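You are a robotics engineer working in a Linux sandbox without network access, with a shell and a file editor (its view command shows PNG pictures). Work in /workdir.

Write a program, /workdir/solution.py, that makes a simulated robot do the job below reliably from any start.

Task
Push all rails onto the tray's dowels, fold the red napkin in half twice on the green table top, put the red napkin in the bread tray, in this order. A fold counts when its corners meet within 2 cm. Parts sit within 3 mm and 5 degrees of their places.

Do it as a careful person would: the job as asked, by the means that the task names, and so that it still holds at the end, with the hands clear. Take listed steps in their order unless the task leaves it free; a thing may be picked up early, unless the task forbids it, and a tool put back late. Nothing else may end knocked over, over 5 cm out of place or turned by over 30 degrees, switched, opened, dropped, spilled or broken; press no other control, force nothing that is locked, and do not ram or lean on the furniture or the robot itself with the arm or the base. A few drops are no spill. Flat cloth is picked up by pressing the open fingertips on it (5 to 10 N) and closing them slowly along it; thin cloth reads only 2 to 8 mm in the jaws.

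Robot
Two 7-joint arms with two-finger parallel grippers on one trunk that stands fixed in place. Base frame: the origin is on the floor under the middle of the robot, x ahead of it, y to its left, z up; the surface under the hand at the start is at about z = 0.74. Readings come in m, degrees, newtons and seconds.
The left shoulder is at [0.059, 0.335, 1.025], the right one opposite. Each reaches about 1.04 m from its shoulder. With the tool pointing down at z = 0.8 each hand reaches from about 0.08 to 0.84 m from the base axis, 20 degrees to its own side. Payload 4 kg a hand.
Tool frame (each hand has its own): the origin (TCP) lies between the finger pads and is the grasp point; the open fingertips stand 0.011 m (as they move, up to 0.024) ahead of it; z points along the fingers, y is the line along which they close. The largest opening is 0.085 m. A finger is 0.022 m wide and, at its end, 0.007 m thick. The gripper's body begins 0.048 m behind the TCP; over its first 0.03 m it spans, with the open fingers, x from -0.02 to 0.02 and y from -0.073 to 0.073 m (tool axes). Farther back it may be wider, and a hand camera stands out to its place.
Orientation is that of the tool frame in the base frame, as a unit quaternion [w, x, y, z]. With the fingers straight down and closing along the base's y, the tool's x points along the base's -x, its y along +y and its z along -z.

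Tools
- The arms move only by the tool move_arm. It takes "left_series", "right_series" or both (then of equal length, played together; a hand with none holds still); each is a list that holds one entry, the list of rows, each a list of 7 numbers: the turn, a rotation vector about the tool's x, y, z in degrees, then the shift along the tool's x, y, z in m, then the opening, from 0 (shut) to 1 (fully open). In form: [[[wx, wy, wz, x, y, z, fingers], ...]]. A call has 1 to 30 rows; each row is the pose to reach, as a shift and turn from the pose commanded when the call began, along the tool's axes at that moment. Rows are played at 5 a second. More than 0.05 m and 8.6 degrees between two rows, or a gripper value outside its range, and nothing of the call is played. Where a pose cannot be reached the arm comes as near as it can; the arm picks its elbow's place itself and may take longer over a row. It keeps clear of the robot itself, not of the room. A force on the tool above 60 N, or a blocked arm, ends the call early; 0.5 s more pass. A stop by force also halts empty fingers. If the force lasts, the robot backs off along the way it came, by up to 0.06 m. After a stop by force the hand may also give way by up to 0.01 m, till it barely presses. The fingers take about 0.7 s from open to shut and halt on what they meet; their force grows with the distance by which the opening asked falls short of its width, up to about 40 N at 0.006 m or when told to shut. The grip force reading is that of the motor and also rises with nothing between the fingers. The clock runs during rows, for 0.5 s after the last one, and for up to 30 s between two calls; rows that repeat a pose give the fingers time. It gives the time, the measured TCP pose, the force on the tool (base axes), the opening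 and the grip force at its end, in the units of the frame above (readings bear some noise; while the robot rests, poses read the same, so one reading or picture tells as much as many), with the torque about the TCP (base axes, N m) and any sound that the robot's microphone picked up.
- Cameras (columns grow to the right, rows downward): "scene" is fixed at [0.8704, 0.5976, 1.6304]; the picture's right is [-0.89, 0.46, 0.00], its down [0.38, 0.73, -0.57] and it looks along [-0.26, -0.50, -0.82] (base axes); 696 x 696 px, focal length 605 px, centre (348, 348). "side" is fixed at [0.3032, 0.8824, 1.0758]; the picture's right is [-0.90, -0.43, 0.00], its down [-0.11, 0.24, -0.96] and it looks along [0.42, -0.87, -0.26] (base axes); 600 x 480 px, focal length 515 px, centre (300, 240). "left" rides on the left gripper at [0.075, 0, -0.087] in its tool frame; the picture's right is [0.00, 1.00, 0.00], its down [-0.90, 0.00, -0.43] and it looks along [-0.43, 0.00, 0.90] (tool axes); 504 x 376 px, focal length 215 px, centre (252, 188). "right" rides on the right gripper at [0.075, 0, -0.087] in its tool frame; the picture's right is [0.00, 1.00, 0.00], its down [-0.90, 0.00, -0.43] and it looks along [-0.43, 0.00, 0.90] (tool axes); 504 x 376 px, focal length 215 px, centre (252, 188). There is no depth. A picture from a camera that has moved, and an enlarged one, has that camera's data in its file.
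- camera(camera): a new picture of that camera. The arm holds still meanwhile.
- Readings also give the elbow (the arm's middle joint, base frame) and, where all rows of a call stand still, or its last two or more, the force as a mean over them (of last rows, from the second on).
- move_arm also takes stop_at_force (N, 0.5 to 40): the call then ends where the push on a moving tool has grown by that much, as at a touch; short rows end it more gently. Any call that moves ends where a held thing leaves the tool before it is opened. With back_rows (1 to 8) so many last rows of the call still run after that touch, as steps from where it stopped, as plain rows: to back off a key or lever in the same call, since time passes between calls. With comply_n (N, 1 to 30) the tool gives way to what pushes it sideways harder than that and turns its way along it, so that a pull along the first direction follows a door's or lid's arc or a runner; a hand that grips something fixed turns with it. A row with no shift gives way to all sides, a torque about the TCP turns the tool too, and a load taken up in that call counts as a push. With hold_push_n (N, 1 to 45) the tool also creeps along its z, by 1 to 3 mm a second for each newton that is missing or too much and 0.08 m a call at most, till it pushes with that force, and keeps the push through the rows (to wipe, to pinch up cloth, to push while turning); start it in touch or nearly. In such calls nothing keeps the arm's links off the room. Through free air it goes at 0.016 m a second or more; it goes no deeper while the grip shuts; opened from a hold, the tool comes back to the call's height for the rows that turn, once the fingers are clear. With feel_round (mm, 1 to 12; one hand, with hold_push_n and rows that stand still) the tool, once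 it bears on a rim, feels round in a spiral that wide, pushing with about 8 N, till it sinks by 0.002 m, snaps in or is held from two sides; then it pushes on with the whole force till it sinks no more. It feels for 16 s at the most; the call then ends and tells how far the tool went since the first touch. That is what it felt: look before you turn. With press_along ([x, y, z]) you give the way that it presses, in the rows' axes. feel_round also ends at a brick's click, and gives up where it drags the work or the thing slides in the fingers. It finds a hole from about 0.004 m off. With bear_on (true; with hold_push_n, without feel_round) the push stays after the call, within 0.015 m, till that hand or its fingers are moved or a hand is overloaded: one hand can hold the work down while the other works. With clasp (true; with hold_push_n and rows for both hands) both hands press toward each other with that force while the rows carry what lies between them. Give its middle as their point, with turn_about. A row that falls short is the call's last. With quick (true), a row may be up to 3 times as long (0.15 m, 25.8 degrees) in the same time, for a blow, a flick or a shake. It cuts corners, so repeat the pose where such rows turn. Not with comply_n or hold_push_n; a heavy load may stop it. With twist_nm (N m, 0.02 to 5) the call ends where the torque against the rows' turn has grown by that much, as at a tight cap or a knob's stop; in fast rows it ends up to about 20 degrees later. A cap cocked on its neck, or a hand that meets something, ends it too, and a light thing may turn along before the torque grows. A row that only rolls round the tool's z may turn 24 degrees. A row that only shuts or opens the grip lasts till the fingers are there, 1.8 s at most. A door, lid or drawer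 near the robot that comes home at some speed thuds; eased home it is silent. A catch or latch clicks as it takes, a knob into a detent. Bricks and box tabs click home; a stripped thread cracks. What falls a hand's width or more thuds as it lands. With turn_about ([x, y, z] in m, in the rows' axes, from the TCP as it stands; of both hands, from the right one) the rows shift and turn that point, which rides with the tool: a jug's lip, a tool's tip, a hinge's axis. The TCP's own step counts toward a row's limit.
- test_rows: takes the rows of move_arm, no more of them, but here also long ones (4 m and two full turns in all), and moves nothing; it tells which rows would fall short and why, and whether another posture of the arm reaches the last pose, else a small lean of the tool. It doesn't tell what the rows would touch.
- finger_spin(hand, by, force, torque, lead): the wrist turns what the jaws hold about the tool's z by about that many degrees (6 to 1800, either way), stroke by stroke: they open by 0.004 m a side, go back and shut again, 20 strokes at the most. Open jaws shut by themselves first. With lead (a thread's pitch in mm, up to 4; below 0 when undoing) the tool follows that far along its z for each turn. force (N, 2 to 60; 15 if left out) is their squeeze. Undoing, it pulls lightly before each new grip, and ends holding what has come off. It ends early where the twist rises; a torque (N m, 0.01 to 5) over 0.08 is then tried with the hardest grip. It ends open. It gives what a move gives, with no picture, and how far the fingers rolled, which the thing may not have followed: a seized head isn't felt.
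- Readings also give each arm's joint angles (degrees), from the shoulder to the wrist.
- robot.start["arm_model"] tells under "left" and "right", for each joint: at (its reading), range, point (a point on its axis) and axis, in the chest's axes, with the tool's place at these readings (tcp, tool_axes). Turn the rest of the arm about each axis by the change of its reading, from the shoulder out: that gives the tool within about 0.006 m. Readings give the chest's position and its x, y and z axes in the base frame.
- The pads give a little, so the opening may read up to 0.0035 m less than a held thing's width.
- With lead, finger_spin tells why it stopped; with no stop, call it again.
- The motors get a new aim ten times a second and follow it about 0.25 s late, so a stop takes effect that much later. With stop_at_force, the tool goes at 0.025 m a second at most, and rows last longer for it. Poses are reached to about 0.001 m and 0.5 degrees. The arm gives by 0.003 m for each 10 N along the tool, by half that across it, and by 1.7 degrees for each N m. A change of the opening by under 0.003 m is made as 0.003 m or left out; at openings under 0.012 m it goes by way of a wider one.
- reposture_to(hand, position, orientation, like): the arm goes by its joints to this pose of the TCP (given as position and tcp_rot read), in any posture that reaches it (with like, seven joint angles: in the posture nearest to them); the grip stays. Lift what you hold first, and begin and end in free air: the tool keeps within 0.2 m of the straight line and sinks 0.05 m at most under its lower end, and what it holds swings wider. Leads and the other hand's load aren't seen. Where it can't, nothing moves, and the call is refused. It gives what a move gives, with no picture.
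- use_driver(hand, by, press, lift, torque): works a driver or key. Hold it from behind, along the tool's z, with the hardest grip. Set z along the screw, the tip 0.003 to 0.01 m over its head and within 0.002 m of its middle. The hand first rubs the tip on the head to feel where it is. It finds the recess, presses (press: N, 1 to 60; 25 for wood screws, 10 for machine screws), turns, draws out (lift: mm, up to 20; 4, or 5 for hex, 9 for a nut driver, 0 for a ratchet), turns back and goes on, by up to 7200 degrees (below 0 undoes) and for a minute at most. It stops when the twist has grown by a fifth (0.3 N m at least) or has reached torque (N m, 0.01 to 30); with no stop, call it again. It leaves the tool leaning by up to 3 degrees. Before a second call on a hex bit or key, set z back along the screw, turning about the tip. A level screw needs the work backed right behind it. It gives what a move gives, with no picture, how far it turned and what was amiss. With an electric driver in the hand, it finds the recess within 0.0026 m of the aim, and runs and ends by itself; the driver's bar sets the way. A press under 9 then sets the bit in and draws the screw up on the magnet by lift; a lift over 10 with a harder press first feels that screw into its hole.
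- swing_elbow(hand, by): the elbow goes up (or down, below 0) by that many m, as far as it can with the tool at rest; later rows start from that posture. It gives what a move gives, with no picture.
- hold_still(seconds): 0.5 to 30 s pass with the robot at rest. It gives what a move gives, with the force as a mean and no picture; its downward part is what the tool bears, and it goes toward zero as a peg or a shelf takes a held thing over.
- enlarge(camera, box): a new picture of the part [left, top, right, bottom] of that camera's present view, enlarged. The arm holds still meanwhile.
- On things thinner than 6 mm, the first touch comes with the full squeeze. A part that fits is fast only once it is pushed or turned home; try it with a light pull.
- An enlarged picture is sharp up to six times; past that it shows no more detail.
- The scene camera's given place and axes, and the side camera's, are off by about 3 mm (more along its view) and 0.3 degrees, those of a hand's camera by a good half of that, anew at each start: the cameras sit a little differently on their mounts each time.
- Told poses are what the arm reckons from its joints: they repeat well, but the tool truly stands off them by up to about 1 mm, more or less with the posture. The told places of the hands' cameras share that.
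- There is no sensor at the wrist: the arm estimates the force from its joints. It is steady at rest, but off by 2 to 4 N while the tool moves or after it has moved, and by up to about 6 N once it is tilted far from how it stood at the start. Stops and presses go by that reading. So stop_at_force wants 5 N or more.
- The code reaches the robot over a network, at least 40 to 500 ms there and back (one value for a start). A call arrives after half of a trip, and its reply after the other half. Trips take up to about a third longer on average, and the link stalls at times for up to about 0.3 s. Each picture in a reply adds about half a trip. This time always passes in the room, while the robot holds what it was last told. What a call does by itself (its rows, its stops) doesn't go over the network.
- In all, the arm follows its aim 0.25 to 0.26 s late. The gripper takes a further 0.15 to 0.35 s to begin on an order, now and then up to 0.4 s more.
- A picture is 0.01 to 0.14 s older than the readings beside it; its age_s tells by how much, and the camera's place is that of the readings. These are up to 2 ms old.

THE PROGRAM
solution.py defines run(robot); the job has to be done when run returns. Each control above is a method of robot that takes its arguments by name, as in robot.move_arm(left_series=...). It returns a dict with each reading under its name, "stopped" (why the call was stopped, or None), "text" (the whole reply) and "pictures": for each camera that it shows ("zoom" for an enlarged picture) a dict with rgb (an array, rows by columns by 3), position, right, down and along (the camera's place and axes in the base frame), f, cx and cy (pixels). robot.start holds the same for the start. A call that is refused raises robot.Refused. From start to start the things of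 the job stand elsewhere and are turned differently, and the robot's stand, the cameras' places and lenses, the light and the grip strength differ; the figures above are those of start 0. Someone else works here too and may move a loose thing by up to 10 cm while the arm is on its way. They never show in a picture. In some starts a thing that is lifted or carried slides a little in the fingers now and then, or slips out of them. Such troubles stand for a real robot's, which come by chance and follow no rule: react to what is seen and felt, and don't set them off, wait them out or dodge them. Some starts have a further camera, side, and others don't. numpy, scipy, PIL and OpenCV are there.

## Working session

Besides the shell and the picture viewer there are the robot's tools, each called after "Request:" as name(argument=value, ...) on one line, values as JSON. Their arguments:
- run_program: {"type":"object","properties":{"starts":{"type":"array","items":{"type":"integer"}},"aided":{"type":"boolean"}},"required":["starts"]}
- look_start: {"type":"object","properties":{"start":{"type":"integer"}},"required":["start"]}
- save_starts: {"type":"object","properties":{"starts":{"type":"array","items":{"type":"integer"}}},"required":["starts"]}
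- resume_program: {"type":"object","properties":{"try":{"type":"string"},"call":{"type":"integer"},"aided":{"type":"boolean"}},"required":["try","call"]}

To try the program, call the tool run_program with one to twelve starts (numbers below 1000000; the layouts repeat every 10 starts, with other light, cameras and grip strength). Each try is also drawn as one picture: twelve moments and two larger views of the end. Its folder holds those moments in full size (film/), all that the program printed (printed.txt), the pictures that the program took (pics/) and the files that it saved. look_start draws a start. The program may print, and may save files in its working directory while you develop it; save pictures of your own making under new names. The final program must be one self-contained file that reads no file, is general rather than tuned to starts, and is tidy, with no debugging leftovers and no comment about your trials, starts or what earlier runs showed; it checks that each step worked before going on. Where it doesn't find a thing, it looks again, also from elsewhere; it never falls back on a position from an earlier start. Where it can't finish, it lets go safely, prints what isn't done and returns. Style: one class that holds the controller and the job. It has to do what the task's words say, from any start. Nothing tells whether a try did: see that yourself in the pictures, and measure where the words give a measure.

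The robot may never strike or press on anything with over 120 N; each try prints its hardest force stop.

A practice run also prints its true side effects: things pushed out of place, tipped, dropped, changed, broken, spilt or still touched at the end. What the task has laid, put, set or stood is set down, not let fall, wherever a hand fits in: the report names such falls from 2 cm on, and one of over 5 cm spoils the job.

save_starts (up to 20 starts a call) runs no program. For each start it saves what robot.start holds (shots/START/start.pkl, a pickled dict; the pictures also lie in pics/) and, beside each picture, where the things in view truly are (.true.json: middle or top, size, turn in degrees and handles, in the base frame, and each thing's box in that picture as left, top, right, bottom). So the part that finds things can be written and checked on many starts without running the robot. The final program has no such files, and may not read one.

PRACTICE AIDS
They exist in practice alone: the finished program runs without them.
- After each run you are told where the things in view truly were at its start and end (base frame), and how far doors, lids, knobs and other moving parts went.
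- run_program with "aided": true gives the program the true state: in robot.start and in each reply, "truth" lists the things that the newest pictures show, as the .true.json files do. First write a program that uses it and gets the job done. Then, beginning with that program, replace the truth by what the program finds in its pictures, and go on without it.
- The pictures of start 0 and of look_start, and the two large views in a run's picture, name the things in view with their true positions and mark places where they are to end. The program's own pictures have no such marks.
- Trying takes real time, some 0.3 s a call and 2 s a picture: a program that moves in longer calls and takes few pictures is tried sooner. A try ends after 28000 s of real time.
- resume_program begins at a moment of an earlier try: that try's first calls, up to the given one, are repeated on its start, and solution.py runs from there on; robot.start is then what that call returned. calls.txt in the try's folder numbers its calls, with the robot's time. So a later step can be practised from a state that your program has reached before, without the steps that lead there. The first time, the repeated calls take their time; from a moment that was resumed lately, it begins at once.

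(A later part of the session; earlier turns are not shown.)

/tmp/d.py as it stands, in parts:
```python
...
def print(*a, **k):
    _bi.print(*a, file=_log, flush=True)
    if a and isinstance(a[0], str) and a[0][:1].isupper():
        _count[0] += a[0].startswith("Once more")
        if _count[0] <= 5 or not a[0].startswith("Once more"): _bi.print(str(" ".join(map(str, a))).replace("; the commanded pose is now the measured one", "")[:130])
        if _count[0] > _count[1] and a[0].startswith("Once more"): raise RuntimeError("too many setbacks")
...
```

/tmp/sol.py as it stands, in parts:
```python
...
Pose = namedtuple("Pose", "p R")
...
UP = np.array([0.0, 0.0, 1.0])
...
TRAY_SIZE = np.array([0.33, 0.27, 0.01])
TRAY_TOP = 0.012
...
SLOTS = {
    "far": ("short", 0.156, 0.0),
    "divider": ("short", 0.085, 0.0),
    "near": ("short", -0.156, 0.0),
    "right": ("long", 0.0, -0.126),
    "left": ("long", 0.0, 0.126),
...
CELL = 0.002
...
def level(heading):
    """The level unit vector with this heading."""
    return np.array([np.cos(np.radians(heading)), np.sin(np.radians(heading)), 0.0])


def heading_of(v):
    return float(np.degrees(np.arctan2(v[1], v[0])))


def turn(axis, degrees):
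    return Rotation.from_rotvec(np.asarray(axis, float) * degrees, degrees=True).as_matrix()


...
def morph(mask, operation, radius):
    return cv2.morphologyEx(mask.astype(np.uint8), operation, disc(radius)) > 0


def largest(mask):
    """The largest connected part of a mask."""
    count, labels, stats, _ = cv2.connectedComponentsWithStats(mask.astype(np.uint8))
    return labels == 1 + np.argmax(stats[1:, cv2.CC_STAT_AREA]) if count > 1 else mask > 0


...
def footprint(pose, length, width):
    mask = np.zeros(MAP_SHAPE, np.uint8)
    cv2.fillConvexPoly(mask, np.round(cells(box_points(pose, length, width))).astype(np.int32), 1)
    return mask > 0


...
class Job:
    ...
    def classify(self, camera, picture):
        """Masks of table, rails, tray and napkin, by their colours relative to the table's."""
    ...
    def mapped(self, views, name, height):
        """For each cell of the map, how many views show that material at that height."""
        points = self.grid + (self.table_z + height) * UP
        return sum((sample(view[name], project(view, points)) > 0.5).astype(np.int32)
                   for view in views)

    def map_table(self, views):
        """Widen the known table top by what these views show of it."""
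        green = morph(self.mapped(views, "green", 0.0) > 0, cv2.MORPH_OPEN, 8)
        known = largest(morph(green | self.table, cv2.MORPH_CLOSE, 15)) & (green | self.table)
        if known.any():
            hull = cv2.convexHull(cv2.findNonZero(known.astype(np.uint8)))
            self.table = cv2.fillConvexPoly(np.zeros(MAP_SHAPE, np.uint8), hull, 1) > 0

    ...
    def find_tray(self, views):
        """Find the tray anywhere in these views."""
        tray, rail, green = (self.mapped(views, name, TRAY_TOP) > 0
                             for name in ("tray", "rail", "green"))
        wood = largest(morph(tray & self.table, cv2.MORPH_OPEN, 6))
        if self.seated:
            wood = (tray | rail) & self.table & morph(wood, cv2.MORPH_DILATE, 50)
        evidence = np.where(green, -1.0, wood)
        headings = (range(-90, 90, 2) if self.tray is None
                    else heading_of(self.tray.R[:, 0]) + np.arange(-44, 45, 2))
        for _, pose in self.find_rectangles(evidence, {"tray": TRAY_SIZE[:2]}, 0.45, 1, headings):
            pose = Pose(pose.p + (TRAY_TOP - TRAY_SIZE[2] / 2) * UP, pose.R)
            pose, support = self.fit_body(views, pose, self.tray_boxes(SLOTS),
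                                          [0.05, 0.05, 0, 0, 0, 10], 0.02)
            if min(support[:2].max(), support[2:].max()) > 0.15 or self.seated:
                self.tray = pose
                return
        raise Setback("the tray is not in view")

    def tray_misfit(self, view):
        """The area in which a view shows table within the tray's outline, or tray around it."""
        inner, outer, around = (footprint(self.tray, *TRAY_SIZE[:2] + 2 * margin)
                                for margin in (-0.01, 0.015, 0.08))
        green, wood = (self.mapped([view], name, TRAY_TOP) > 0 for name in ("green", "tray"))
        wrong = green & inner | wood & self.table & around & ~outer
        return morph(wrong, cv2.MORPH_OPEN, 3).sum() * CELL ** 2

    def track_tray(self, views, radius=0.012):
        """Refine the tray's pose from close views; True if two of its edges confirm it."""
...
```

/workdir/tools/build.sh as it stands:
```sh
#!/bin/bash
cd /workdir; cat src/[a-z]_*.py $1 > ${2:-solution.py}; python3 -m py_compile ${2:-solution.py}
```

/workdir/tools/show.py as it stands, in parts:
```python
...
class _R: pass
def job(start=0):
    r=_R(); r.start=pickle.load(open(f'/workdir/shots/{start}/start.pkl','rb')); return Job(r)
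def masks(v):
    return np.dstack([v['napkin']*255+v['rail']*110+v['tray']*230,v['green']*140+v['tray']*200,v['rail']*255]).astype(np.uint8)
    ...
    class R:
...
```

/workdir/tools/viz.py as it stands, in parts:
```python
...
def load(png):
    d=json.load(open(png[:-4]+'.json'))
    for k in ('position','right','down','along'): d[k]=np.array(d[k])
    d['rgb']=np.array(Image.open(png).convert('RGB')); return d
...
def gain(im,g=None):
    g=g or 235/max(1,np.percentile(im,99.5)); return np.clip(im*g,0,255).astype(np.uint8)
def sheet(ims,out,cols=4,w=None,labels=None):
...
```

```bash
cd /workdir; tools/build.sh "" /tmp/sol.py; cat > /tmp/t1.py <<'E'
import sys; sys.path.insert(0,'/workdir/tools')
from show import *
def misfit(j,view,tray,k):
    inner, outer, around = (footprint(tray, *TRAY_SIZE[:2] + 2 * margin) for margin in (-0.01*k, 0.015*k, 0.08))
    green, wood = (j.mapped([view], name, TRAY_TOP) > 0 for name in ("green", "tray"))
    wrong = green & inner | wood & j.table & around & ~outer
    return morph(wrong, cv2.MORPH_OPEN, 3).sum() * CELL ** 2
for d in sorted(glob.glob('/workdir/runs/08[145]_*')):
    run=os.path.basename(d)
    j=job(0)
    fs=sorted(glob.glob(d+'/pics/*.png'))
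    sc=[f for f in fs if f.endswith('scene.png')]
    # tray from the last picture from above before the napkin, by the program's own means
    first=[j.classify(os.path.basename(f)[4:-4],viz.load(f)) for f in fs[4:12] if not f.endswith('zoom.png') and not f.endswith('side.png')]
    j.map_table(first)
    print(run,[os.path.basename(f) for f in sc][-3:])
E
python3 /tmp/t1.py | head -50
```

```text
081_start100 ['171_scene.png', '211_scene.png', '331_scene.png']
081_start101 ['196_scene.png', '236_scene.png', '353_scene.png']
081_start102 ['192_scene.png', '232_scene.png', '352_scene.png']
081_start103 ['172_scene.png', '212_scene.png', '331_scene.png']
081_start104 ['161_scene.png', '202_scene.png', '330_scene.png']
081_start105 ['172_scene.png', '212_scene.png', '332_scene.png']
081_start106 ['155_scene.png', '193_scene.png', '235_scene.png']
081_start107 ['221_scene.png', '261_scene.png', '391_scene.png']
081_start108 ['167_scene.png', '208_scene.png', '328_scene.png']
081_start109 ['203_scene.png', '233_scene.png', '352_scene.png']
081_start114 ['260_scene.png', '299_scene.png', '447_scene.png']
081_start116 ['220_scene.png', '268_scene.png', '305_scene.png']
084_start120 ['176_scene.png', '217_scene.png', '338_scene.png']
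084_start121 ['287_scene.png', '317_scene.png', '437_scene.png']
084_start122 ['193_scene.png', '233_scene.png', '354_scene.png']
084_start123 ['186_scene.png', '226_scene.png', '510_scene.png']
084_start124 ['169_scene.png', '214_scene.png', '382_scene.png']
084_start125 ['185_scene.png', '226_scene.png', '345_scene.png']
084_start126 ['215_scene.png', '255_scene.png', '374_scene.png']
084_start127 ['174_scene.png', '214_scene.png', '335_scene.png']
084_start128 ['185_scene.png', '216_scene.png', '339_scene.png']
084_start129 ['161_scene.png', '202_scene.png', '322_scene.png']
084_start134 ['176_scene.png', '221_scene.png', '383_scene.png']
084_start136 ['184_scene.png', '226_scene.png', '346_scene.png']
085_start200 ['186_scene.png', '226_scene.png', '346_scene.png']
085_start201 ['186_scene.png', '228_scene.png', '349_scene.png']
085_start202 ['192_scene.png', '232_scene.png', '352_scene.png']
085_start203 ['173_scene.png', '215_scene.png', '337_scene.png']
085_start204 ['161_scene.png', '206_scene.png', '357_scene.png']
085_start205 ['226_scene.png', '277_scene.png', '396_scene.png']
085_start206 ['223_scene.png', '264_scene.png', '382_scene.png']
085_start207 ['281_scene.png', '310_scene.png', '427_scene.png']
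085_start208 ['183_scene.png', '224_scene.png', '345_scene.png']
085_start209 ['190_scene.png', '232_scene.png', '358_scene.png']
085_start214 ['217_scene.png', '340_scene.png', '353_scene.png']
085_start219 ['178_scene.png', '218_scene.png', '340_scene.png']
```

```bash
cd /workdir; cat > /tmp/t1.py <<'E'
import sys; sys.path.insert(0,'/workdir/tools')
from show import *
np.set_printoptions(precision=1,suppress=True,linewidth=200)
def misfit(j,maps,tray,k):
    inner, outer, around = (footprint(tray, *TRAY_SIZE[:2] + 2 * margin) for margin in (-0.01*k, 0.015*k, 0.08))
    green, wood = maps
    wrong = green & inner | wood & j.table & around & ~outer
    return morph(wrong, cv2.MORPH_OPEN, 3).sum() * CELL ** 2
TY={0:-.08,1:-.08,2:-.08,5:-.08,7:-.08,9:-.08,3:-.13,8:-.13,4:-.18,6:-.03}
for d in sorted(glob.glob('/workdir/runs/08[145]_*')):
    run=os.path.basename(d); n=int(run.split('start')[1])
    if n in (106,116): continue
    j=job(0)
    fs=sorted(glob.glob(d+'/pics/*.png'))
    sc=[f for f in fs if f.endswith('scene.png')]
    L=lambda f: j.classify(os.path.basename(f)[4:-4],viz.load(f))
    first=[L(f) for f in fs[4:12] if not f.endswith('zoom.png') and not f.endswith('side.png')]
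    j.map_table(first)
    scene=L(sc[-2] if n==214 else sc[-1]); above=L([f for f in fs if f.endswith('right.png')][-1]); j.map_table([above])
    j.seated=list(SLOTS); j.tray=Pose(np.array([.71,TY[n%10]-.335,.747]),np.eye(3))
    j.find_tray([above]); j.track_tray([above],0.02)
    maps=[j.mapped([scene], name, TRAY_TOP) > 0 for name in ("green", "tray")]
    dist=np.linalg.norm(scene['position']-j.tray.p)
    out=[]
    for k in (1,dist/0.8,dist/0.6):
        out.append('%4.1f | %s'%(1e3*misfit(j,maps,j.tray,k),np.array([min(1e3*misfit(j,maps,Pose(j.tray.p+s*level(a),j.tray.R),k) for a in range(0,360,45)) for s in (0.04,0.06)])))
    print(run,(j.tray.p[:2]*1000).round(),'%.1f %.2f'%(heading_of(j.tray.R[:,0]),dist),'   '.join(out))
E
python3 /tmp/t1.py
```

```text
081_start100 [ 711. -422.] -1.8 1.37  0.0 | [0.4 0.5]    0.0 | [0.  0.5]    0.0 | [0.  0.5]
081_start101 [ 708. -419.] -1.0 1.51  0.0 | [0.  1.7]    0.0 | [0.  1.6]    0.0 | [0.  0.6]
081_start102 [ 707. -419.] -1.8 1.06  0.0 | [0. 0.]    0.0 | [0. 0.]    0.0 | [0. 0.]
081_start103 [ 713. -469.] -2.1 1.32  0.0 | [0.  0.2]    0.0 | [0.  0.2]    0.0 | [0. 0.]
081_start104 [ 709. -520.] -1.2 1.37  0.0 | [0. 0.]    0.0 | [0. 0.]    0.0 | [0. 0.]
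081_start105 [ 712. -419.] -1.5 1.71  0.0 | [0.  3.5]    0.0 | [0. 0.]    0.0 | [0. 0.]
081_start107 [ 715. -421.] -2.0 1.59  2.7 | [0. 0.]    0.0 | [0. 0.]    0.0 | [0. 0.]
081_start108 [ 714. -472.] -2.5 1.89  0.0 | [0.1 0.1]    0.0 | [0. 0.]    0.0 | [0. 0.]
081_start109 [ 716. -425.] -2.3 1.44  0.0 | [0.  0.7]    0.0 | [0. 0.]    0.0 | [0. 0.]
081_start114 [ 715. -524.] -2.1 1.96  0.0 | [0.  0.8]    0.0 | [0. 0.]    0.0 | [0. 0.]
084_start120 [ 710. -423.] -1.6 1.54  0.0 | [1.2 1.4]    0.0 | [0.  1.4]    0.0 | [0. 0.]
084_start121 [ 707. -421.] 0.4 1.40  0.0 | [0.1 0.1]    0.0 | [0.  0.1]    0.0 | [0.  0.1]
084_start122 [ 712. -419.] -0.7 1.55  0.0 | [0.  1.6]    0.0 | [0. 0.]    0.0 | [0. 0.]
084_start123 [ 712. -471.] -2.3 1.43  0.0 | [0.  0.2]    0.0 | [0. 0.]    0.0 | [0. 0.]
084_start124 [ 711. -520.] -2.0 1.39  0.0 | [0.  0.2]    0.0 | [0.  0.2]    0.0 | [0. 0.]
084_start125 [ 710. -422.] -1.4 1.87  0.0 | [0.  0.1]    0.0 | [0. 0.]    0.0 | [0. 0.]
084_start126 [ 798. -382.] 43.2 1.74 18.4 | [10.   6.7]   11.9 | [4.4 2.7]    8.7 | [2.6 1.3]
084_start127 [ 708. -417.] -1.6 1.52  0.0 | [0.  0.2]    0.0 | [0. 0.]    0.0 | [0. 0.]
084_start128 [ 714. -468.] -1.9 1.37  0.0 | [0. 0.]    0.0 | [0. 0.]    0.0 | [0. 0.]
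084_start129 [ 709. -419.] -1.2 1.60  1.7 | [0.  0.4]    0.0 | [0. 0.]    0.0 | [0. 0.]
084_start134 [ 709. -518.] -0.3 1.42  0.0 | [0.  3.7]    0.0 | [0.  0.3]    0.0 | [0. 0.]
084_start136 [ 712. -372.] -2.2 1.37  0.0 | [0.  0.4]    0.0 | [0. 0.]    0.0 | [0. 0.]
085_start200 [ 713. -423.] -1.7 1.56  0.0 | [0.6 1.1]    0.0 | [0.  1.1]    0.0 | [0.  0.5]
085_start201 [ 713. -417.] -1.5 1.01  0.0 | [ 0.2 12.5]    0.0 | [ 0. 11.]    0.0 | [0.  8.7]
085_start202 [ 711. -422.] -2.6 1.92  0.0 | [0.  2.1]    0.0 | [0.  0.2]    0.0 | [0. 0.]
085_start203 [ 710. -473.] -1.2 1.03  0.0 | [0.6 8.3]    0.0 | [0.  6.4]    0.0 | [0.  5.3]
085_start204 [ 712. -521.] -2.2 1.40  0.0 | [0.  2.1]    0.0 | [0. 0.]    0.0 | [0. 0.]
085_start205 [ 714. -420.] -1.4 1.40  0.0 | [0.  2.6]    0.0 | [0.  1.9]    0.0 | [0. 1.]
085_start206 [ 715. -372.] -2.0 1.41  0.0 | [0.  3.6]    0.0 | [0.  1.8]    0.0 | [0.  0.6]
085_start207 [ 711. -420.] -0.9 1.57  0.0 | [0.2 0.7]    0.0 | [0.  0.7]    0.0 | [0. 0.]
085_start208 [ 711. -468.] -2.6 1.60  0.0 | [1.2 4.1]    0.0 | [0. 2.]    0.0 | [0.  0.5]
085_start209 [ 716. -425.] -2.3 1.41  0.0 | [0.  5.4]    0.0 | [0.  3.1]    0.0 | [0. 0.]
085_start214 [ 711. -523.] -2.0 1.65  3.4 | [0. 0.]    0.0 | [0. 0.]    0.0 | [0. 0.]
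085_start219 [ 716. -421.] -1.8 1.39  0.0 | [0.  1.3]    0.0 | [0.  1.3]    0.0 | [0. 0.]
```

```bash
cd /workdir; cat > /tmp/t2.py <<'E'
import sys; sys.path.insert(0,'/workdir/tools')
from show import *
d='/workdir/runs/084_start126'
j=job(0)
fs=sorted(glob.glob(d+'/pics/*.png'))
L=lambda f: j.classify(os.path.basename(f)[4:-4],viz.load(f))
first=[L(f) for f in fs[4:12] if not f.endswith('zoom.png') and not f.endswith('side.png')]
j.map_table(first)
above=L([f for f in fs if f.endswith('right.png')][-1]); j.map_table([above])
j.seated=list(SLOTS)
views=[above]
tray, rail, green = (j.mapped(views, name, TRAY_TOP) > 0 for name in ("tray", "rail", "green"))
wood = largest(morph(tray & j.table, cv2.MORPH_OPEN, 6))
w2 = (tray | rail) & j.table & morph(wood, cv2.MORPH_DILATE, 50)
im=np.dstack([w2*255,green*150+wood*255,wood*255]).astype(np.uint8)[:376,100:604]
cv2.imwrite('/tmp/m.png',np.hstack([viz.gain(above['rgb']),masks(above),im])[...,::-1])
E
python3 /tmp/t2.py
```

```text
(no output)
```

View /tmp/m.png

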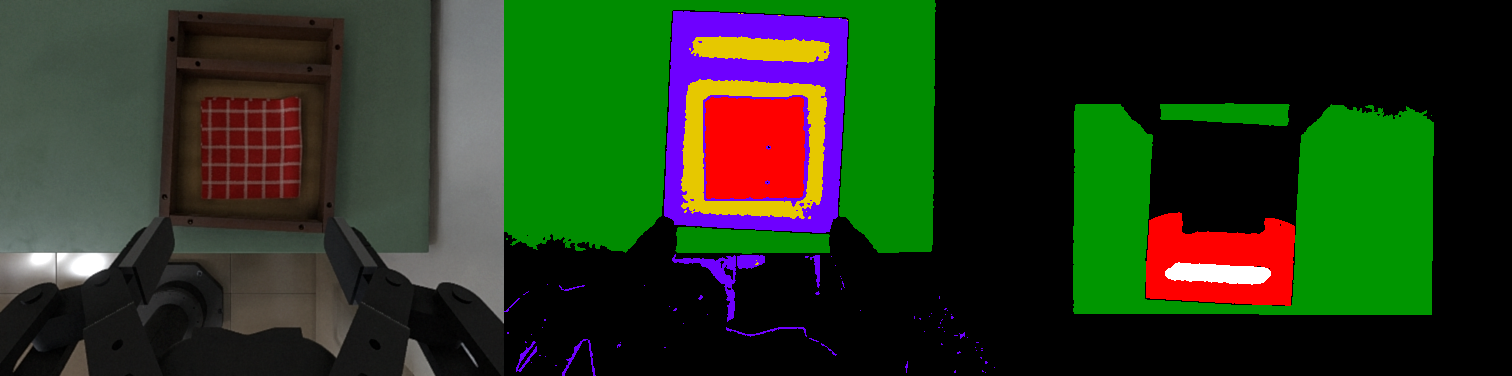

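```bash
cd /workdir; python3 - <<'E'
import re
p='src/d_rails.py'; s=open(p).read()
old='''        wood = largest(morph(tray & self.table, cv2.MORPH_OPEN, 6))
        if self.seated:
            wood = (tray | rail) & self.table & morph(wood, cv2.MORPH_DILATE, 50)
        evidence = np.where(green, -1.0, wood)
'''
new='''        wood = largest(morph((tray | rail if self.seated else tray) & self.table, cv2.MORPH_OPEN, 6))
        evidence = np.where(green, -1.0, wood)
'''
assert old in s; open(p,'w').write(s.replace(old,new))
E
tools/build.sh "" /tmp/sol.py; cat > /tmp/t3.py <<'E'
import sys; sys.path.insert(0,'/workdir/tools')
from show import *
TY={0:-.08,1:-.08,2:-.08,5:-.08,7:-.08,9:-.08,3:-.13,8:-.13,4:-.18,6:-.03}
for d in sorted(glob.glob('/workdir/runs/08[45]_*')):
    run=os.path.basename(d); n=int(run.split('start')[1])
    j=job(0)
    fs=sorted(glob.glob(d+'/pics/*.png'))
    sc=[f for f in fs if f.endswith('scene.png')]
    L=lambda f: j.classify(os.path.basename(f)[4:-4],viz.load(f))
    first=[L(f) for f in fs[4:12] if not f.endswith('zoom.png') and not f.endswith('side.png')]
    j.map_table(first)
    scene=L(sc[-1]); above=L([f for f in fs if f.endswith('right.png')][-1]); j.map_table([above])
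    out=[]
    for views in ([above],[above,scene]):
        j.seated=list(SLOTS); j.tray=Pose(np.array([.75,TY[n%10]-.3,.747]),turn(UP,10))
        j.find_tray(views); ok=j.track_tray([above],0.02)
        out.append('%s %.1f %s %.4f'%((j.tray.p[:2]*1000).round(),heading_of(j.tray.R[:,0]),ok,j.tray_misfit(above)))
    print(run,*out,sep='   ')
E
python3 /tmp/t3.py
```

```text
084_start120   [ 710. -423.] -1.6 True 0.0000   [ 710. -423.] -1.6 True 0.0000
084_start121   [ 707. -421.] 0.4 True 0.0000   [ 707. -421.] 0.4 True 0.0000
084_start122   [ 712. -419.] -0.7 True 0.0000   [ 712. -419.] -0.7 True 0.0000
084_start123   [ 712. -471.] -2.3 True 0.0000   [ 712. -471.] -2.3 True 0.0000
084_start124   [ 711. -520.] -2.0 True 0.0000   [ 711. -520.] -2.0 True 0.0000
084_start125   [ 710. -422.] -1.4 True 0.0000   [ 710. -422.] -1.4 True 0.0000
084_start126   [ 716. -371.] -3.0 True 0.0000   [ 716. -371.] -3.0 True 0.0000
084_start127   [ 708. -417.] -1.6 True 0.0000   [ 708. -417.] -1.6 True 0.0000
084_start128   [ 714. -468.] -1.9 True 0.0000   [ 714. -468.] -1.9 True 0.0000
084_start129   [ 709. -419.] -1.2 True 0.0000   [ 709. -419.] -1.2 True 0.0000
084_start134   [ 709. -518.] -0.3 True 0.0000   [ 709. -518.] -0.3 True 0.0000
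084_start136   [ 712. -372.] -2.2 True 0.0000   [ 712. -372.] -2.2 True 0.0000
085_start200   [ 713. -423.] -1.7 True 0.0000   [ 713. -423.] -1.7 True 0.0000
085_start201   [ 713. -417.] -1.5 True 0.0000   [ 713. -417.] -1.5 True 0.0000
085_start202   [ 711. -422.] -2.6 True 0.0000   [ 711. -421.] -2.6 True 0.0000
085_start203   [ 710. -473.] -1.2 True 0.0000   [ 710. -473.] -1.2 True 0.0000
085_start204   [ 712. -521.] -2.2 True 0.0000   [ 712. -521.] -2.2 True 0.0000
085_start205   [ 714. -420.] -1.4 True 0.0000   [ 714. -420.] -1.4 True 0.0000
085_start206   [ 715. -372.] -2.0 True 0.0000   [ 715. -372.] -2.0 True 0.0000
085_start207   [ 711. -420.] -0.9 True 0.0000   [ 711. -420.] -0.9 True 0.0000
085_start208   [ 711. -468.] -2.6 True 0.0000   [ 711. -468.] -2.6 True 0.0000
085_start209   [ 716. -425.] -2.3 True 0.0000   [ 716. -425.] -2.3 True 0.0000
085_start214   [ 711. -523.] -2.0 True 0.0000   [ 711. -523.] -2.0 True 0.0000
085_start219   [ 716. -421.] -1.8 True 0.0000   [ 716. -421.] -1.8 True 0.0000
```

```bash
cd /workdir; sed -n 230,552p src/d_rails.py
```

```text
    def pick_rail(self, hand, rail):
        """Grip a rail. Gives its pose in the tool's frame, or None if it does not stand there."""
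        pose, other = self.facing(hand, rail)[1], HANDS[hand == "left"]
        grasp = self.rail_grasp(rail.kind, pose)
        self.travel({hand: [self.rise(hand, 0.11), Way(grasp.p + 0.075 * UP, grasp.R, 0.5)],
                     other: self.lookout(other)}, settle=1)
        for _ in range(3):
            view = self.look(hand)
            found, support = self.fit_body([view], pose, [Box(RAIL_SIZE[rail.kind], "rail", "coloured")],
                                           [0.02, 0.01, 0, 0, 0, 4], 0.012)
            hole = self.find_hole(view, found, RAIL_HOLE[rail.kind], 0.008)
            if support[:2].max() < 0.3 or support[:2].min() < 0.1 or hole is None:
                return None
            moved, pose = np.linalg.norm(found.p - pose.p), found
            grasp = self.rail_grasp(rail.kind, pose)
            if moved < 0.006:
                break
            self.travel({hand: [Way(grasp.p + 0.075 * UP, grasp.R)]}, settle=1)
        self.move(hand, grasp.p + 0.032 * UP, grasp.R, 0.34, step=0.02)
        held = self.grip_rail(hand, grasp, pose, 0.005)
        if self.gap(hand) > 0.019:
            raise Setback("the jaws closed on more than the rail")
        return held

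    def rescue_rail(self, hand, rail, place):
        """Take up a rail that lies flat or on top of something, and stand it at a free place."""
        other, pose = HANDS[hand == "left"], self.facing(hand, rail)[1]
        self.travel({hand: [self.rise(hand, 0.13)], other: self.lookout(other)})
        for _ in range(3):
            R = pose.R @ tool(0, RAIL_LEAN)
            self.move(hand, pose.p + 0.17 * UP - 0.04 * pose.R[:, 0], R, 1.0, settle=1)
            view = self.look(hand)
            rails = self.find_rails([view], pose.p)
            if not rails:
                raise Setback("the rail is not where it was seen")
            found = min(rails, key=lambda found: np.linalg.norm(found.pose.p - pose.p))
            moved, pose = np.linalg.norm(found.pose.p - pose.p), self.facing(hand, found)[1]
            if np.linalg.norm(pose.p - rail.pose.p) > 0.06:
                raise Setback("the rail has been moved")
            if moved < 0.012:
                break
        along, across = np.meshgrid(np.linspace(-0.015, 0.015, 7),
                                    np.r_[-0.03:-0.018:0.002, 0.02:0.032:0.002])
        beside = np.stack([along, across, np.zeros_like(along)], -1)
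        seats = [(self.slot_pose(slot), RAIL_HOLE[SLOTS[slot][0]]) for slot in SLOTS]
        dowels = np.array([seat.p + side * hole * seat.R[:, 0]
                           for seat, hole in seats for side in (-1, 1)])
        dowels, hole = (dowels - pose.p) @ pose.R[:, :2], RAIL_HOLE[found.kind]
        caught = np.hypot(np.abs(dowels[:, 0]) - hole, dowels[:, 1]) < 0.009

        def merit(ahead):
            """Room for the fingers, reach, and nearness to a dowel that the rail has caught."""
            grasp = self.rail_grasp(found.kind, pose, ahead)
            room = sample(view["coloured"], project(view, pose.p + (beside + [ahead, 0, 0]) @ pose.R.T))
            in_the_way = (np.abs(dowels[~caught] - [ahead, 0]) < [0.022, 0.04]).all(1).any()
            spare = self.spare_reach(hand, grasp.p + 0.06 * UP, grasp.R)
            return (room.mean() - 0.5 * in_the_way + 50 * min(spare, 0)
                    - np.abs(ahead - np.r_[dowels[caught, 0], 0.05][0]) * (3 if caught.any() else 1))

        ahead = max((side * step for side in (1, -1) for step in np.arange(0.035, hole + 0.005, 0.01)),
                    key=merit)
        grasp = self.rail_grasp(found.kind, Pose(np.r_[pose.p[:2], self.table_z + 0.004], pose.R), ahead)
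        self.travel({hand: [Way(grasp.p + 0.1 * UP, grasp.R, 0.55)]})
        self.grip_rail(hand, grasp, pose, 0.005)
        flat, there = self.gap(hand) > 0.023, self.pose(hand)
        pose = self.carried[2]
        pose.p[2] = max(there.p[2] - 0.027, self.table_z) + (0.008 if flat else 0.015)
        held = compose(inverse(there), pose)
        self.carried = hand, held, pose
        if caught.any():
            self.draw_off_dowel(hand)
        if flat:
            hand, held = other, self.hand_over(hand, held, found.kind, ahead, place)
        self.lay_rail(hand, held, place, 0.03)

    def draw_off_dowel(self, hand):
        """Lift the held rail off a dowel; it is let down again if the tray comes along."""
        def edges():
            return self.fit_body([self.look(hand)], self.tray, self.tray_boxes(self.seated),
                                 [0.002, 0.002, 0, 0, 0, 0.5], 0.003)[1].sum()

        before, (p, R) = edges(), self.aim[hand]
        self.play({hand: [Way(p + height * UP, turn(UP, swing) @ R) for height, swing
                          in ((0.006, 2), (0.014, -2), (0.022, 2), (0.035, 0))]}, rows=4)
        if edges() < 0.4 * before:
            self.move(hand, p, step=0.005, stop_at_force=10)
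            self.carried = None
            raise Setback("the rail sticks on a dowel")

    def hand_over(self, giver, held, kind, ahead, place):
        """Pass a rail that was gripped lying flat to the other hand, which holds it upright."""
        taker = HANDS[giver == "left"]
        middle = np.array([0.66, np.clip(place.p[1], -0.05, 0.12), self.table_z + 0.13])
        given, taken = (Pose(middle, turn([1, 0, 0], -45 * SIDE[hand])) for hand in (giver, taker))
        offer = compose(given, inverse(held))
        grasp = self.rail_grasp(kind, taken, ahead - np.sign(ahead) * 0.125)
        self.travel({giver: [self.rise(giver, 0.13), Way(*offer)],
                     taker: [self.rise(taker, 0.13), Way(grasp.p + 0.08 * taken.R[:, 2], grasp.R, 0.6)]},
                    step=0.035)
        self.travel({taker: [Way(grasp.p)]}, step=0.02)
        self.move(taker, opening=0.0)
        if not 0.012 < self.gap(taker) < 0.02:
            self.move(taker, opening=0.6)
            self.shift(taker, 0.08 * taken.R[:, 2])
            self.travel({taker: self.lookout(taker)})
            raise Setback("the other hand did not get hold of the rail")
        self.move(giver, opening=0.65)
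        self.carried = taker, compose(inverse(self.pose(taker)), taken), place
        self.shift(giver, 0.07 * given.R[:, 2], step=0.025)
        self.travel({giver: self.lookout(giver)[1:]})
        return self.carried[1]

    def free_place(self, kind, views):
        """A free place for a rail that both hands reach."""
        things = sum(self.mapped(views, name, 0.0) for name in ("rail", "tray", "napkin")) > 0
        things = morph(things & (self.mapped(views, "green", 0.0) == 0), cv2.MORPH_OPEN, 1)
        room = cv2.distanceTransform((self.table & ~things).astype(np.uint8), cv2.DIST_L2, 5) * CELL
        middles = self.grid[::5, ::5][room[::5, ::5] > 0.02] + (self.table_z + 0.015) * UP
        middles = middles[middles[:, 1] > -0.15]
        best, half = (-0.012, None), RAIL_SIZE[kind][0] / 2
        for heading in np.arange(-40.0, 41.0, 5.0) if len(middles) else ():
            R = turn(UP, heading)
            grasp = self.rail_grasp(kind, Pose(middles, R))
            line = middles[:, None] + np.linspace(-half, half, 25)[:, None] * R[:, 0]
            spare = np.min([self.spare_reach(hand, grasp.p + 0.07 * UP, grasp.R) for hand in HANDS], 0)
            score = np.minimum(np.minimum(spare / 2, sample(room, cells(line)).min(1) - 0.025), 0.02)
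            score -= 0.01 * np.abs(middles[:, 1] - 0.05) + 1e-5 * abs(heading)
            if score.max() > best[0]:
                best = score.max(), Pose(middles[np.argmax(score)], R)
        if best[1] is None:
            raise Setback("there is no free place for a rail")
        return best[1]

    def lay_rail(self, hand, held, pose, doubt=0.012):
        """Carry the held rail to a pose on the table, set it down by touch and let go."""
        goal = compose(pose, inverse(held))
        self.travel({hand: [self.rise(hand, 0.075 + doubt), Way(goal.p + (0.042 + doubt) * UP, goal.R),
                            Way(goal.p + doubt * UP)]}, step=0.035)
        self.move(hand, goal.p - doubt * UP, step=0.004, stop_at_force=8)
        self.move(hand, opening=(self.gap(hand) + 0.011) / JAW)
        self.carried = None
        self.shift(hand, 0.05 * UP, step=0.025)

    def fetch_rail(self, kind, attempt):
        """Get a rail of this kind into the right hand, by way of the left one if need be."""
        views = self.survey((0.0, 0.0, 0.12, -0.12, -0.26)[attempt % 5])
        rails = [rail for rail in self.find_rails(views) if not self.on_tray(rail.pose.p)]
        wanted = sorted((rail for rail in rails if rail.kind == kind),
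                        key=lambda rail: -self.facing("right", rail)[0])
        if not wanted:
            raise Setback("no %s rail is in view" % kind)
        rail = wanted[attempt // 2 % len(wanted)]
        others = [other for other in rails if other is not rail
                  and np.linalg.norm(other.pose.p - rail.pose.p) < 0.1]
        if attempt % 4 == 3 and others:
            rail = min(others, key=lambda other: np.linalg.norm(other.pose.p - rail.pose.p))
        hand = "right" if self.facing("right", rail)[0] > 0 else max(
            HANDS, key=lambda hand: self.facing(hand, rail)[0])
        place = None if hand == "right" else self.free_place(rail.kind, views)
        held = self.pick_rail(hand, rail)
        if held is not None and hand == "right" and rail.kind == kind:
            return held
        place = place or self.free_place(rail.kind, views)
        if held is None:
            self.rescue_rail(hand, rail, place)
        else:
            self.lay_rail(hand, held, place)
        held = self.pick_rail("right", Rail(kind, place, True)) if rail.kind == kind else None
        if held is None:
            raise Setback("no %s rail stands at the free place" % kind)
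        return held

    def rail_in_hand(self, kind, held, gripped=None):
        """Measure the held rail's pose in the tool's frame, by its outline and its hole.

        `gripped` is the hole's place in the picture when the rail still stood on the table.
        """
        view = self.look("right", [126, 0, 378, 188])
        there, mark = self.pose("right"), np.array([RAIL_HOLE[kind], 0, 0.015])
        boxes, pose = [Box(RAIL_SIZE[kind], "rail", "coloured")], compose(there, held)
        pose, _ = self.fit_body([view], pose, boxes, [0.02, 0.003, 0, 0, 0, 1], 0.005)
        hole = self.find_hole(view, pose, mark[0], 0.025)
        if hole is None:
            raise Setback("the rail has slid far in the fingers")
        if gripped is not None and np.linalg.norm(hole - gripped) < 2.5:
            return held, hole, view
        slid = gripped is not None
        pose, support = self.fit_body([view], compose(there, held) if slid else pose, boxes,
                                      [0.02, 0.003, 0.01 * slid, 0, 5 * slid, 1], 0.005,
                                      [(view, mark, hole)])
        if support[:2].max() < 0.12:
            raise Setback("the held rail cannot be made out")
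        return compose(inverse(there), pose), hole, view

    def push_rail(self, goal):
        """From just over the dowels, push the held rail down to the hand's goal. True if home.

        A rail that bears on both dowels is felt round; one that has caught one of them is swung.
        """
        hand, down = "right", [*map(float, -goal.R[2])]

        def above():
            return self.pose(hand).p[2] - goal.p[2]

        self.shift(hand, -0.011 * UP, step=0.004, settle=1)
        if above() < DOWEL - 0.004:
            self.shift(hand, -(above() + 0.012) * UP, step=0.005, stop_at_force=7)
        for width in (1.0, 1.5, 2.0):
            there = self.pose(hand).p
            if above() > DOWEL - 0.004:
                self.move(hand, there, rows=3, hold_push_n=10, feel_round=3 * width, press_along=down)
            elif above() > 0.005:
                self.play({hand: [Way(there, turn(UP, 1.5 * width * side) @ goal.R)
                                  for side in (1, 0, -1, 0)]}, rows=6, hold_push_n=7, press_along=down)
        return above() < 0.005

    def seat_rail(self, slot, held):
        """Bring the held rail over its dowels, line it up by eye and push it home."""
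        hand, kind = "right", SLOTS[slot][0]
        held, hole, _ = self.rail_in_hand(kind, held)
        for attempt in range(4):
            seat = self.slot_pose(slot)
            inward = unit((self.tray.p - seat.p) * [1, 1, 0]) * (-1 if slot == "divider" else 1)
            goal = compose(seat, inverse(held))
            beside = goal.p + 0.03 * inward + 0.042 * UP
            if self.spare_reach(hand, beside, goal.R) < -0.015:
                raise Setback("the dowels are out of reach")
            ways = [Way(beside, goal.R)]
            if np.linalg.norm(beside - self.aim[hand].p) > 0.06:
                ways = [self.rise(hand, 0.115), Way(np.r_[beside[:2], self.table_z + 0.115], goal.R),
                        *ways]
            self.travel({hand: ways}, step=0.04, settle=1)
            held, hole, close = self.rail_in_hand(kind, held, hole)
            if not self.track_tray([self.look(hand), close]):
                self.view_tray()
                continue
            goal = compose(self.slot_pose(slot), inverse(held))
            self.move(hand, goal.p + 0.04 * UP, goal.R, step=0.02)
            self.trim(hand, Pose(goal.p + (DOWEL + (0.0045 if kind == "short" else 0.009)) * UP, goal.R))
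            if kind == "long":
                self.shift(hand, -0.0045 * UP)
            home = self.push_rail(goal)
            if home or self.pose(hand).p[2] < goal.p[2] + DOWEL - 0.006:
                self.move(hand, self.pose(hand).p, opening=0.34)
                self.carried = None
                self.shift(hand, 0.075 * UP, step=0.025, settle=1)
                self.aim[hand] = self.pose(hand)
                return
            self.shift(hand, 0.02 * UP, step=0.01)
        raise Setback("the rail does not go onto its dowels")

    def holes_at(self, view, slot):
        """Marks of the holes that a view from above, or its enlargement, shows in a slot's rail."""
        seat, hole, marks = self.slot_pose(slot), RAIL_HOLE[SLOTS[slot][0]], []
        top = seat.p + 0.015 * UP + np.linspace(-1, 1, 40)[:, None] * hole * seat.R[:, 0]
        if sample(view["coloured"], project(view, top[None, 4:-4])).mean() > 0.3:
            return marks
        for place, point in ((-hole, top[0]), (hole, top[-1])):
            close, uv = view, self.find_hole(view, seat, place, 0.005)
            if uv is None and not (marks and slot in self.seated):
                half = np.array([63, 47])
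                middle = np.clip(project(view, point), half, view["light"].shape[::-1] - half)
                close = self.look(view["camera"], [*map(int, np.r_[middle - half, middle + half])])
                uv = self.find_hole(close, seat, place, 0.005)
            if uv is not None:
                marks.append((close, self.tray.R.T @ (point - self.tray.p), uv))
        return marks

    def check_slots(self, view):
        """Note the slots in which a view from above shows a rail with both holes on the dowels."""
        holes = {slot: self.holes_at(view, slot) for slot in SLOTS}
        self.tray, _ = self.fit_body([view], self.tray, self.tray_boxes(self.seated),
                                     [0.003, 0.003, 0, 0, 0, 1], 0.004,
                                     [mark for slot in self.seated for mark in holes[slot]])
        distance = view["position"][2] - self.tray.p[2]
        self.seated = [slot for slot, marks in holes.items() if (slot in self.seated) + sum(
            np.linalg.norm(uv - project(close, self.tray.p + self.tray.R @ point))
            < 0.003 * close["f"] / distance for close, point, uv in marks) >= 2]

    def build_tray(self):
        """Push the five rails on; for those out of reach the tray is drawn nearer meanwhile."""
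        self.measure_tray()
        shorts = sorted((slot for slot in SLOTS if SLOTS[slot][0] == "short"),
                        key=lambda slot: -self.slot_pose(slot).p[0])
        failures = 0
        for _ in range(45):
            try:
                self.let_go()
                view = self.view_tray()
                self.check_slots(view)
                empty = [slot for slot in (*shorts, "right", "left") if slot not in self.seated]
                if not empty:
                    return self.put_tray_back()
                strays = [rail for rail in self.find_rails([view], self.tray.p)
                          if self.on_tray(rail.pose.p)]
                if strays:
                    rail = strays[failures % len(strays)]
                    self.rescue_rail("right", rail, self.free_place(rail.kind, self.survey()))
                    continue
                if empty[0] not in shorts[:2]:
                    self.put_tray_back()
                self.draw_tray_near(empty[0])
                self.seat_rail(empty[0], self.fetch_rail(SLOTS[empty[0]][0], failures))
                failures = 0
            except Setback as setback:
                print("Once more:", setback)
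                failures += SLIPPED not in str(setback)
        raise Setback("not all rails are on their dowels")

    def let_go(self):
        """Put a rail that is still held back where it was taken, and open the hands."""
        if self.carried is not None and self.gap(self.carried[0]) > 0.008:
            self.aim = {hand: self.pose(hand) for hand in HANDS}
            self.lay_rail(*self.carried, 0.02)
        self.carried = None
        for hand in HANDS:
            if self.opening[hand] < 0.1:
                self.move(hand, opening=0.4)
```

```bash
cd /workdir; cat tools/last.py; ls runs/085_start204/pics | grep png | tr '\n' ' ' | cut -c 900-; python3 tools/stats.py 081 084
```

```text
import sys,re; sys.path.insert(0,'/workdir/tools')
from viz import *
d=glob.glob(f'/workdir/runs/{sys.argv[1]}*')[0]; pat=sys.argv[2]; n=int(sys.argv[3]); cols=int(sys.argv[4]); w=int(sys.argv[5])
fs=[f for f in sorted(glob.glob(d+'/pics/*.png')) if re.search(pat,f.split('/')[-1])][-n:]
def fit(im):
    h=int(im.shape[1]*0.75); a=max(0,(im.shape[0]-h)//2+(40 if im.shape[0]==im.shape[1] else 0)); return im[a:a+h]
sheet([gain(fit(load(f)['rgb'])) for f in fs],'/tmp/m.png',cols,w,[f.split('/')[-1][:-4] for f in fs])
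 229_right.png 238_right.png 241_left.png 244_right.png 262_right.png 269_right.png 272_left.png 273_right.png 282_left.png 283_right.png 285_left.png 286_right.png 291_right.png 293_right.png 301_right.png 307_right.png 309_left.png 310_right.png 320_left.png 321_right.png 323_left.png 324_right.png 330_right.png 332_right.png 339_right.png 346_right.png 348_right.png 357_scene.png 363_right.png 365_right.png 
081_start100 g1.5/1.5 F1:[4 4] g1.9/1.9 F2:7 g2.7 end:8 top-low [-2.  -2.5] [-4.5  1. ]
081_start101 g1.6/1.6 F1:[1 4] g1.9/1.9 F2:7 g2.9 end:8 top-low [-4.  -4.5] [-5.   1.5]
081_start102 g1.6/1.6 F1:[2 7] g1.9/1.9 F2:7 g2.9 end:10 top-low [-4. -4.] [-6.   4.5]
081_start103 g1.6/1.6 F1:[3 3] g2.0/2.0 F2:8 g2.4 end:8 top-low [ 0.  -0.5] [-1.   1.5]
081_start104 g1.5/1.5 F1:[3 3] g1.9/1.9 F2:14 g2.3 end:12 top-low [-3.5 -7.5] [-8.  3.]
081_start105 g1.4/1.4 F1:[2 4] g2.2/2.2 F2:10 g2.9 end:11 top-low [-4. -7.] [-8.   3.5]
081_start106 g1.5/1.5 F1:[3 7] g2.0/2.0 F2:9 end:7 top-low [-5.5 -3.5] [4.5 3. ]
081_start107 g1.6/1.6 F1:[3 7] g1.9/1.9 F2:9 g3.2 end:7 top-low [-1.5 -4.5] [-3.5  1. ]
081_start108 g1.5/1.5 F1:[1 3] g2.0/2.0 F2:9 g2.7 end:10 top-low [-3. -6.] [-7.  4.]
081_start109 g1.6/1.6 F1:[2 4] g2.0/2.0 F2:6 g3.1 end:7 top-low [0.5 0.5] [ 0.5 -3. ]
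081_start114 g1.5/1.5 F1:[1 3] g2.1/2.1 F2:7 g2.5 end:4 top-low [-2. -5.] [-3.  -0.5]
081_start116 g1.5/1.5 F1:[2 2] g2.1/2.1 F2:7 end:6 top-low [-6.5 -3. ] [5.5 3. ]
084_start120 g1.7/1.7 F1:[4 4] g2.0/2.0 F2:9 g2.8 end:10 top-low [-5. -4.] [-6.  5.]
084_start121 g1.8/1.8 F1:[2 3] g2.1/2.1 F2:6 g2.8 end:8 top-low [-2.5 -3.5] [-5.   3.5]
084_start122 g1.6/1.6 F1:[4 4] g1.9/1.9 F2:10 g11.2 end:14 top-low [-5.5 -5.5] [-8.5  5. ]
084_start123 g1.6/1.6 F1:[3 4] g1.9/1.9 g1.6/1.6 F1:[3 4] g1.9/1.9 F2:13 g3.2 end:13 top-low [1.  0.5] [0. 0.]
084_start124 g1.6/1.6 F1:[3 8] g2.0/2.0 F2:9 g2.4 end:9 top-low [-5.  -5.5] [-5.5  4.5]
084_start125 g1.6/1.6 F1:[3 3] g1.9/1.9 F2:10 g3.2 end:13 top-low [-6. -5.] [-8.  5.]
084_start126 g1.6/1.6 F1:[4 5] g2.0/2.0 F2:12 g2.7 end:9 top-low [-8.5 -7.5] [-6.5  5. ]
084_start127 g1.7/1.7 F1:[1 4] g2.0/2.0 F2:6 g2.7 end:8 top-low [-2. -4.] [-4.5  1. ]
084_start128 g1.7/1.7 F1:[2 2] g2.0/2.0 F2:10 g2.9 end:5 top-low [-6.  0.] [0. 1.]
084_start129 g1.6/1.6 F1:[1 4] g2.0/2.0 F2:6 g2.9 end:7 top-low [ 0.  -4.5] [-4.5  1.5]
084_start134 g1.6/1.6 F1:[2 7] g2.0/2.0 F2:12 g2.4 end:4 top-low [-7. -4.] [-1.   1.5]
084_start136 g1.5/1.5 F1:[3 4] g2.1/2.1 F2:11 g2.9 end:9 top-low [-9.5 -1. ] [-3.5  5.5]
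F2 [-3.8 -3.8] [2.7 2.3] END [-3.7  2.5] [3.7 2.1]
```

```bash
cd /workdir; grep -h "gaps" runs/084_start12[0-2]/log.txt | head -30; python3 - <<'E'
import sys; sys.path.insert(0,'/workdir/tools')
from viz import *
d='/workdir/runs/085_start204/pics/'
fs=[glob.glob(d+'%d_*.png'%n)[0] for n in (244,262,269,272,273,282,283,285,286,291,301,330)]
sheet([gain(load(f)['rgb']) for f in fs],'/tmp/m.png',4,470,[f.split('/')[-1][:-4] for f in fs])
E
```

```text
     gaps [0.002, 0.002] {left: P([0. 0. 0.]|[ 135.4    7.1 -172.9]), right: P([0. 0. 0.]|[-135.4    7.1  172.9])}
      carried (0.0, 0.04, 45) gaps [0.0017, 0.0017]
     gaps [0.0017, 0.0017] {left: P([0.018  0.1325 0.    ]|[  90.    0. -180.]), right: P([ 0.018  -0.1325  0.    ]|[-90.   0. 180.])}
      carried (0.004, 0.016, 45) gaps [0.0017, 0.0017]
      carried (0.0, 0.04, 45) gaps [0.002, 0.002]
     gaps [0.002, 0.002] {left: P([0.02   0.0545 0.    ]|[ 90.  17. 180.]), right: P([ 0.02   -0.0545  0.    ]|[-90.  17. 180.])}
      carried (0.004, 0.019, 45) gaps [0.002, 0.002]
      carried (0.0, 0.04, 45) gaps [0.0851, 0.0028]
     gaps [0.0851, 0.0028] {right: P([ 0.022 -0.     0.   ]|[ -90.  -11. -180.])}
      carried (-0.068, 0.02, 18) gaps [0.0851, 0.0028]
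     gaps [0.0021, 0.0024] {left: P([0. 0. 0.]|[ 135.4    7.1 -172.9]), right: P([0. 0. 0.]|[-135.4    7.1  172.9])}
      carried (0.0, 0.04, 45) gaps [0.0018, 0.0018]
     gaps [0.0018, 0.0018] {left: P([0.0181 0.133  0.    ]|[ 89.8   0.  180. ]), right: P([ 0.0174 -0.1331  0.    ]|[ -90.2    0.  -180. ])}
      carried (0.004, 0.016, 45) gaps [0.0018, 0.0018]
      carried (0.0, 0.04, 45) gaps [0.0021, 0.0021]
     gaps [0.0021, 0.0021] {left: P([0.0269 0.0526 0.    ]|[ 85.8  17.  180. ]), right: P([ 0.0189 -0.056   0.    ]|[ -94.2   17.  -180. ])}
      carried (0.004, 0.019, 45) gaps [0.0021, 0.0021]
      carried (0.0, 0.04, 45) gaps [0.0851, 0.0028]
     gaps [0.0851, 0.0028] {right: P([ 0.0237 -0.0001  0.    ]|[ -90.2  -11.  -180. ])}
      carried (-0.068, 0.02, 18) gaps [0.0851, 0.0024]
     gaps [0.0019, 0.0019] {left: P([0. 0. 0.]|[ 135.4    7.1 -172.9]), right: P([0. 0. 0.]|[-135.4    7.1  172.9])}
      carried (0.0, 0.04, 45) gaps [0.0016, 0.0016]
     gaps [0.0016, 0.0016] {left: P([0.0173 0.133  0.    ]|[  89.9    0.  -180. ]), right: P([ 0.017 -0.133  0.   ]|[ -90.1    0.  -180. ])}
      carried (0.004, 0.016, 45) gaps [0.0016, 0.0016]
      carried (0.0, 0.04, 45) gaps [0.0019, 0.0019]
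     gaps [0.0019, 0.0019] {left: P([0.0248 0.0533 0.    ]|[ 88.3  17.  180. ]), right: P([ 0.0216 -0.0546  0.    ]|[ -91.7   17.  -180. ])}
      carried (0.004, 0.019, 45) gaps [0.0019, 0.0019]
      carried (0.0, 0.04, 45) gaps [0.0848, 0.0112]
     gaps [0.0848, 0.0112] {right: P([ 0.0252 -0.      0.    ]|[-90.1 -11.  180. ])}
      carried (-0.068, 0.02, 18) gaps [0.0848, 0.0029]
```

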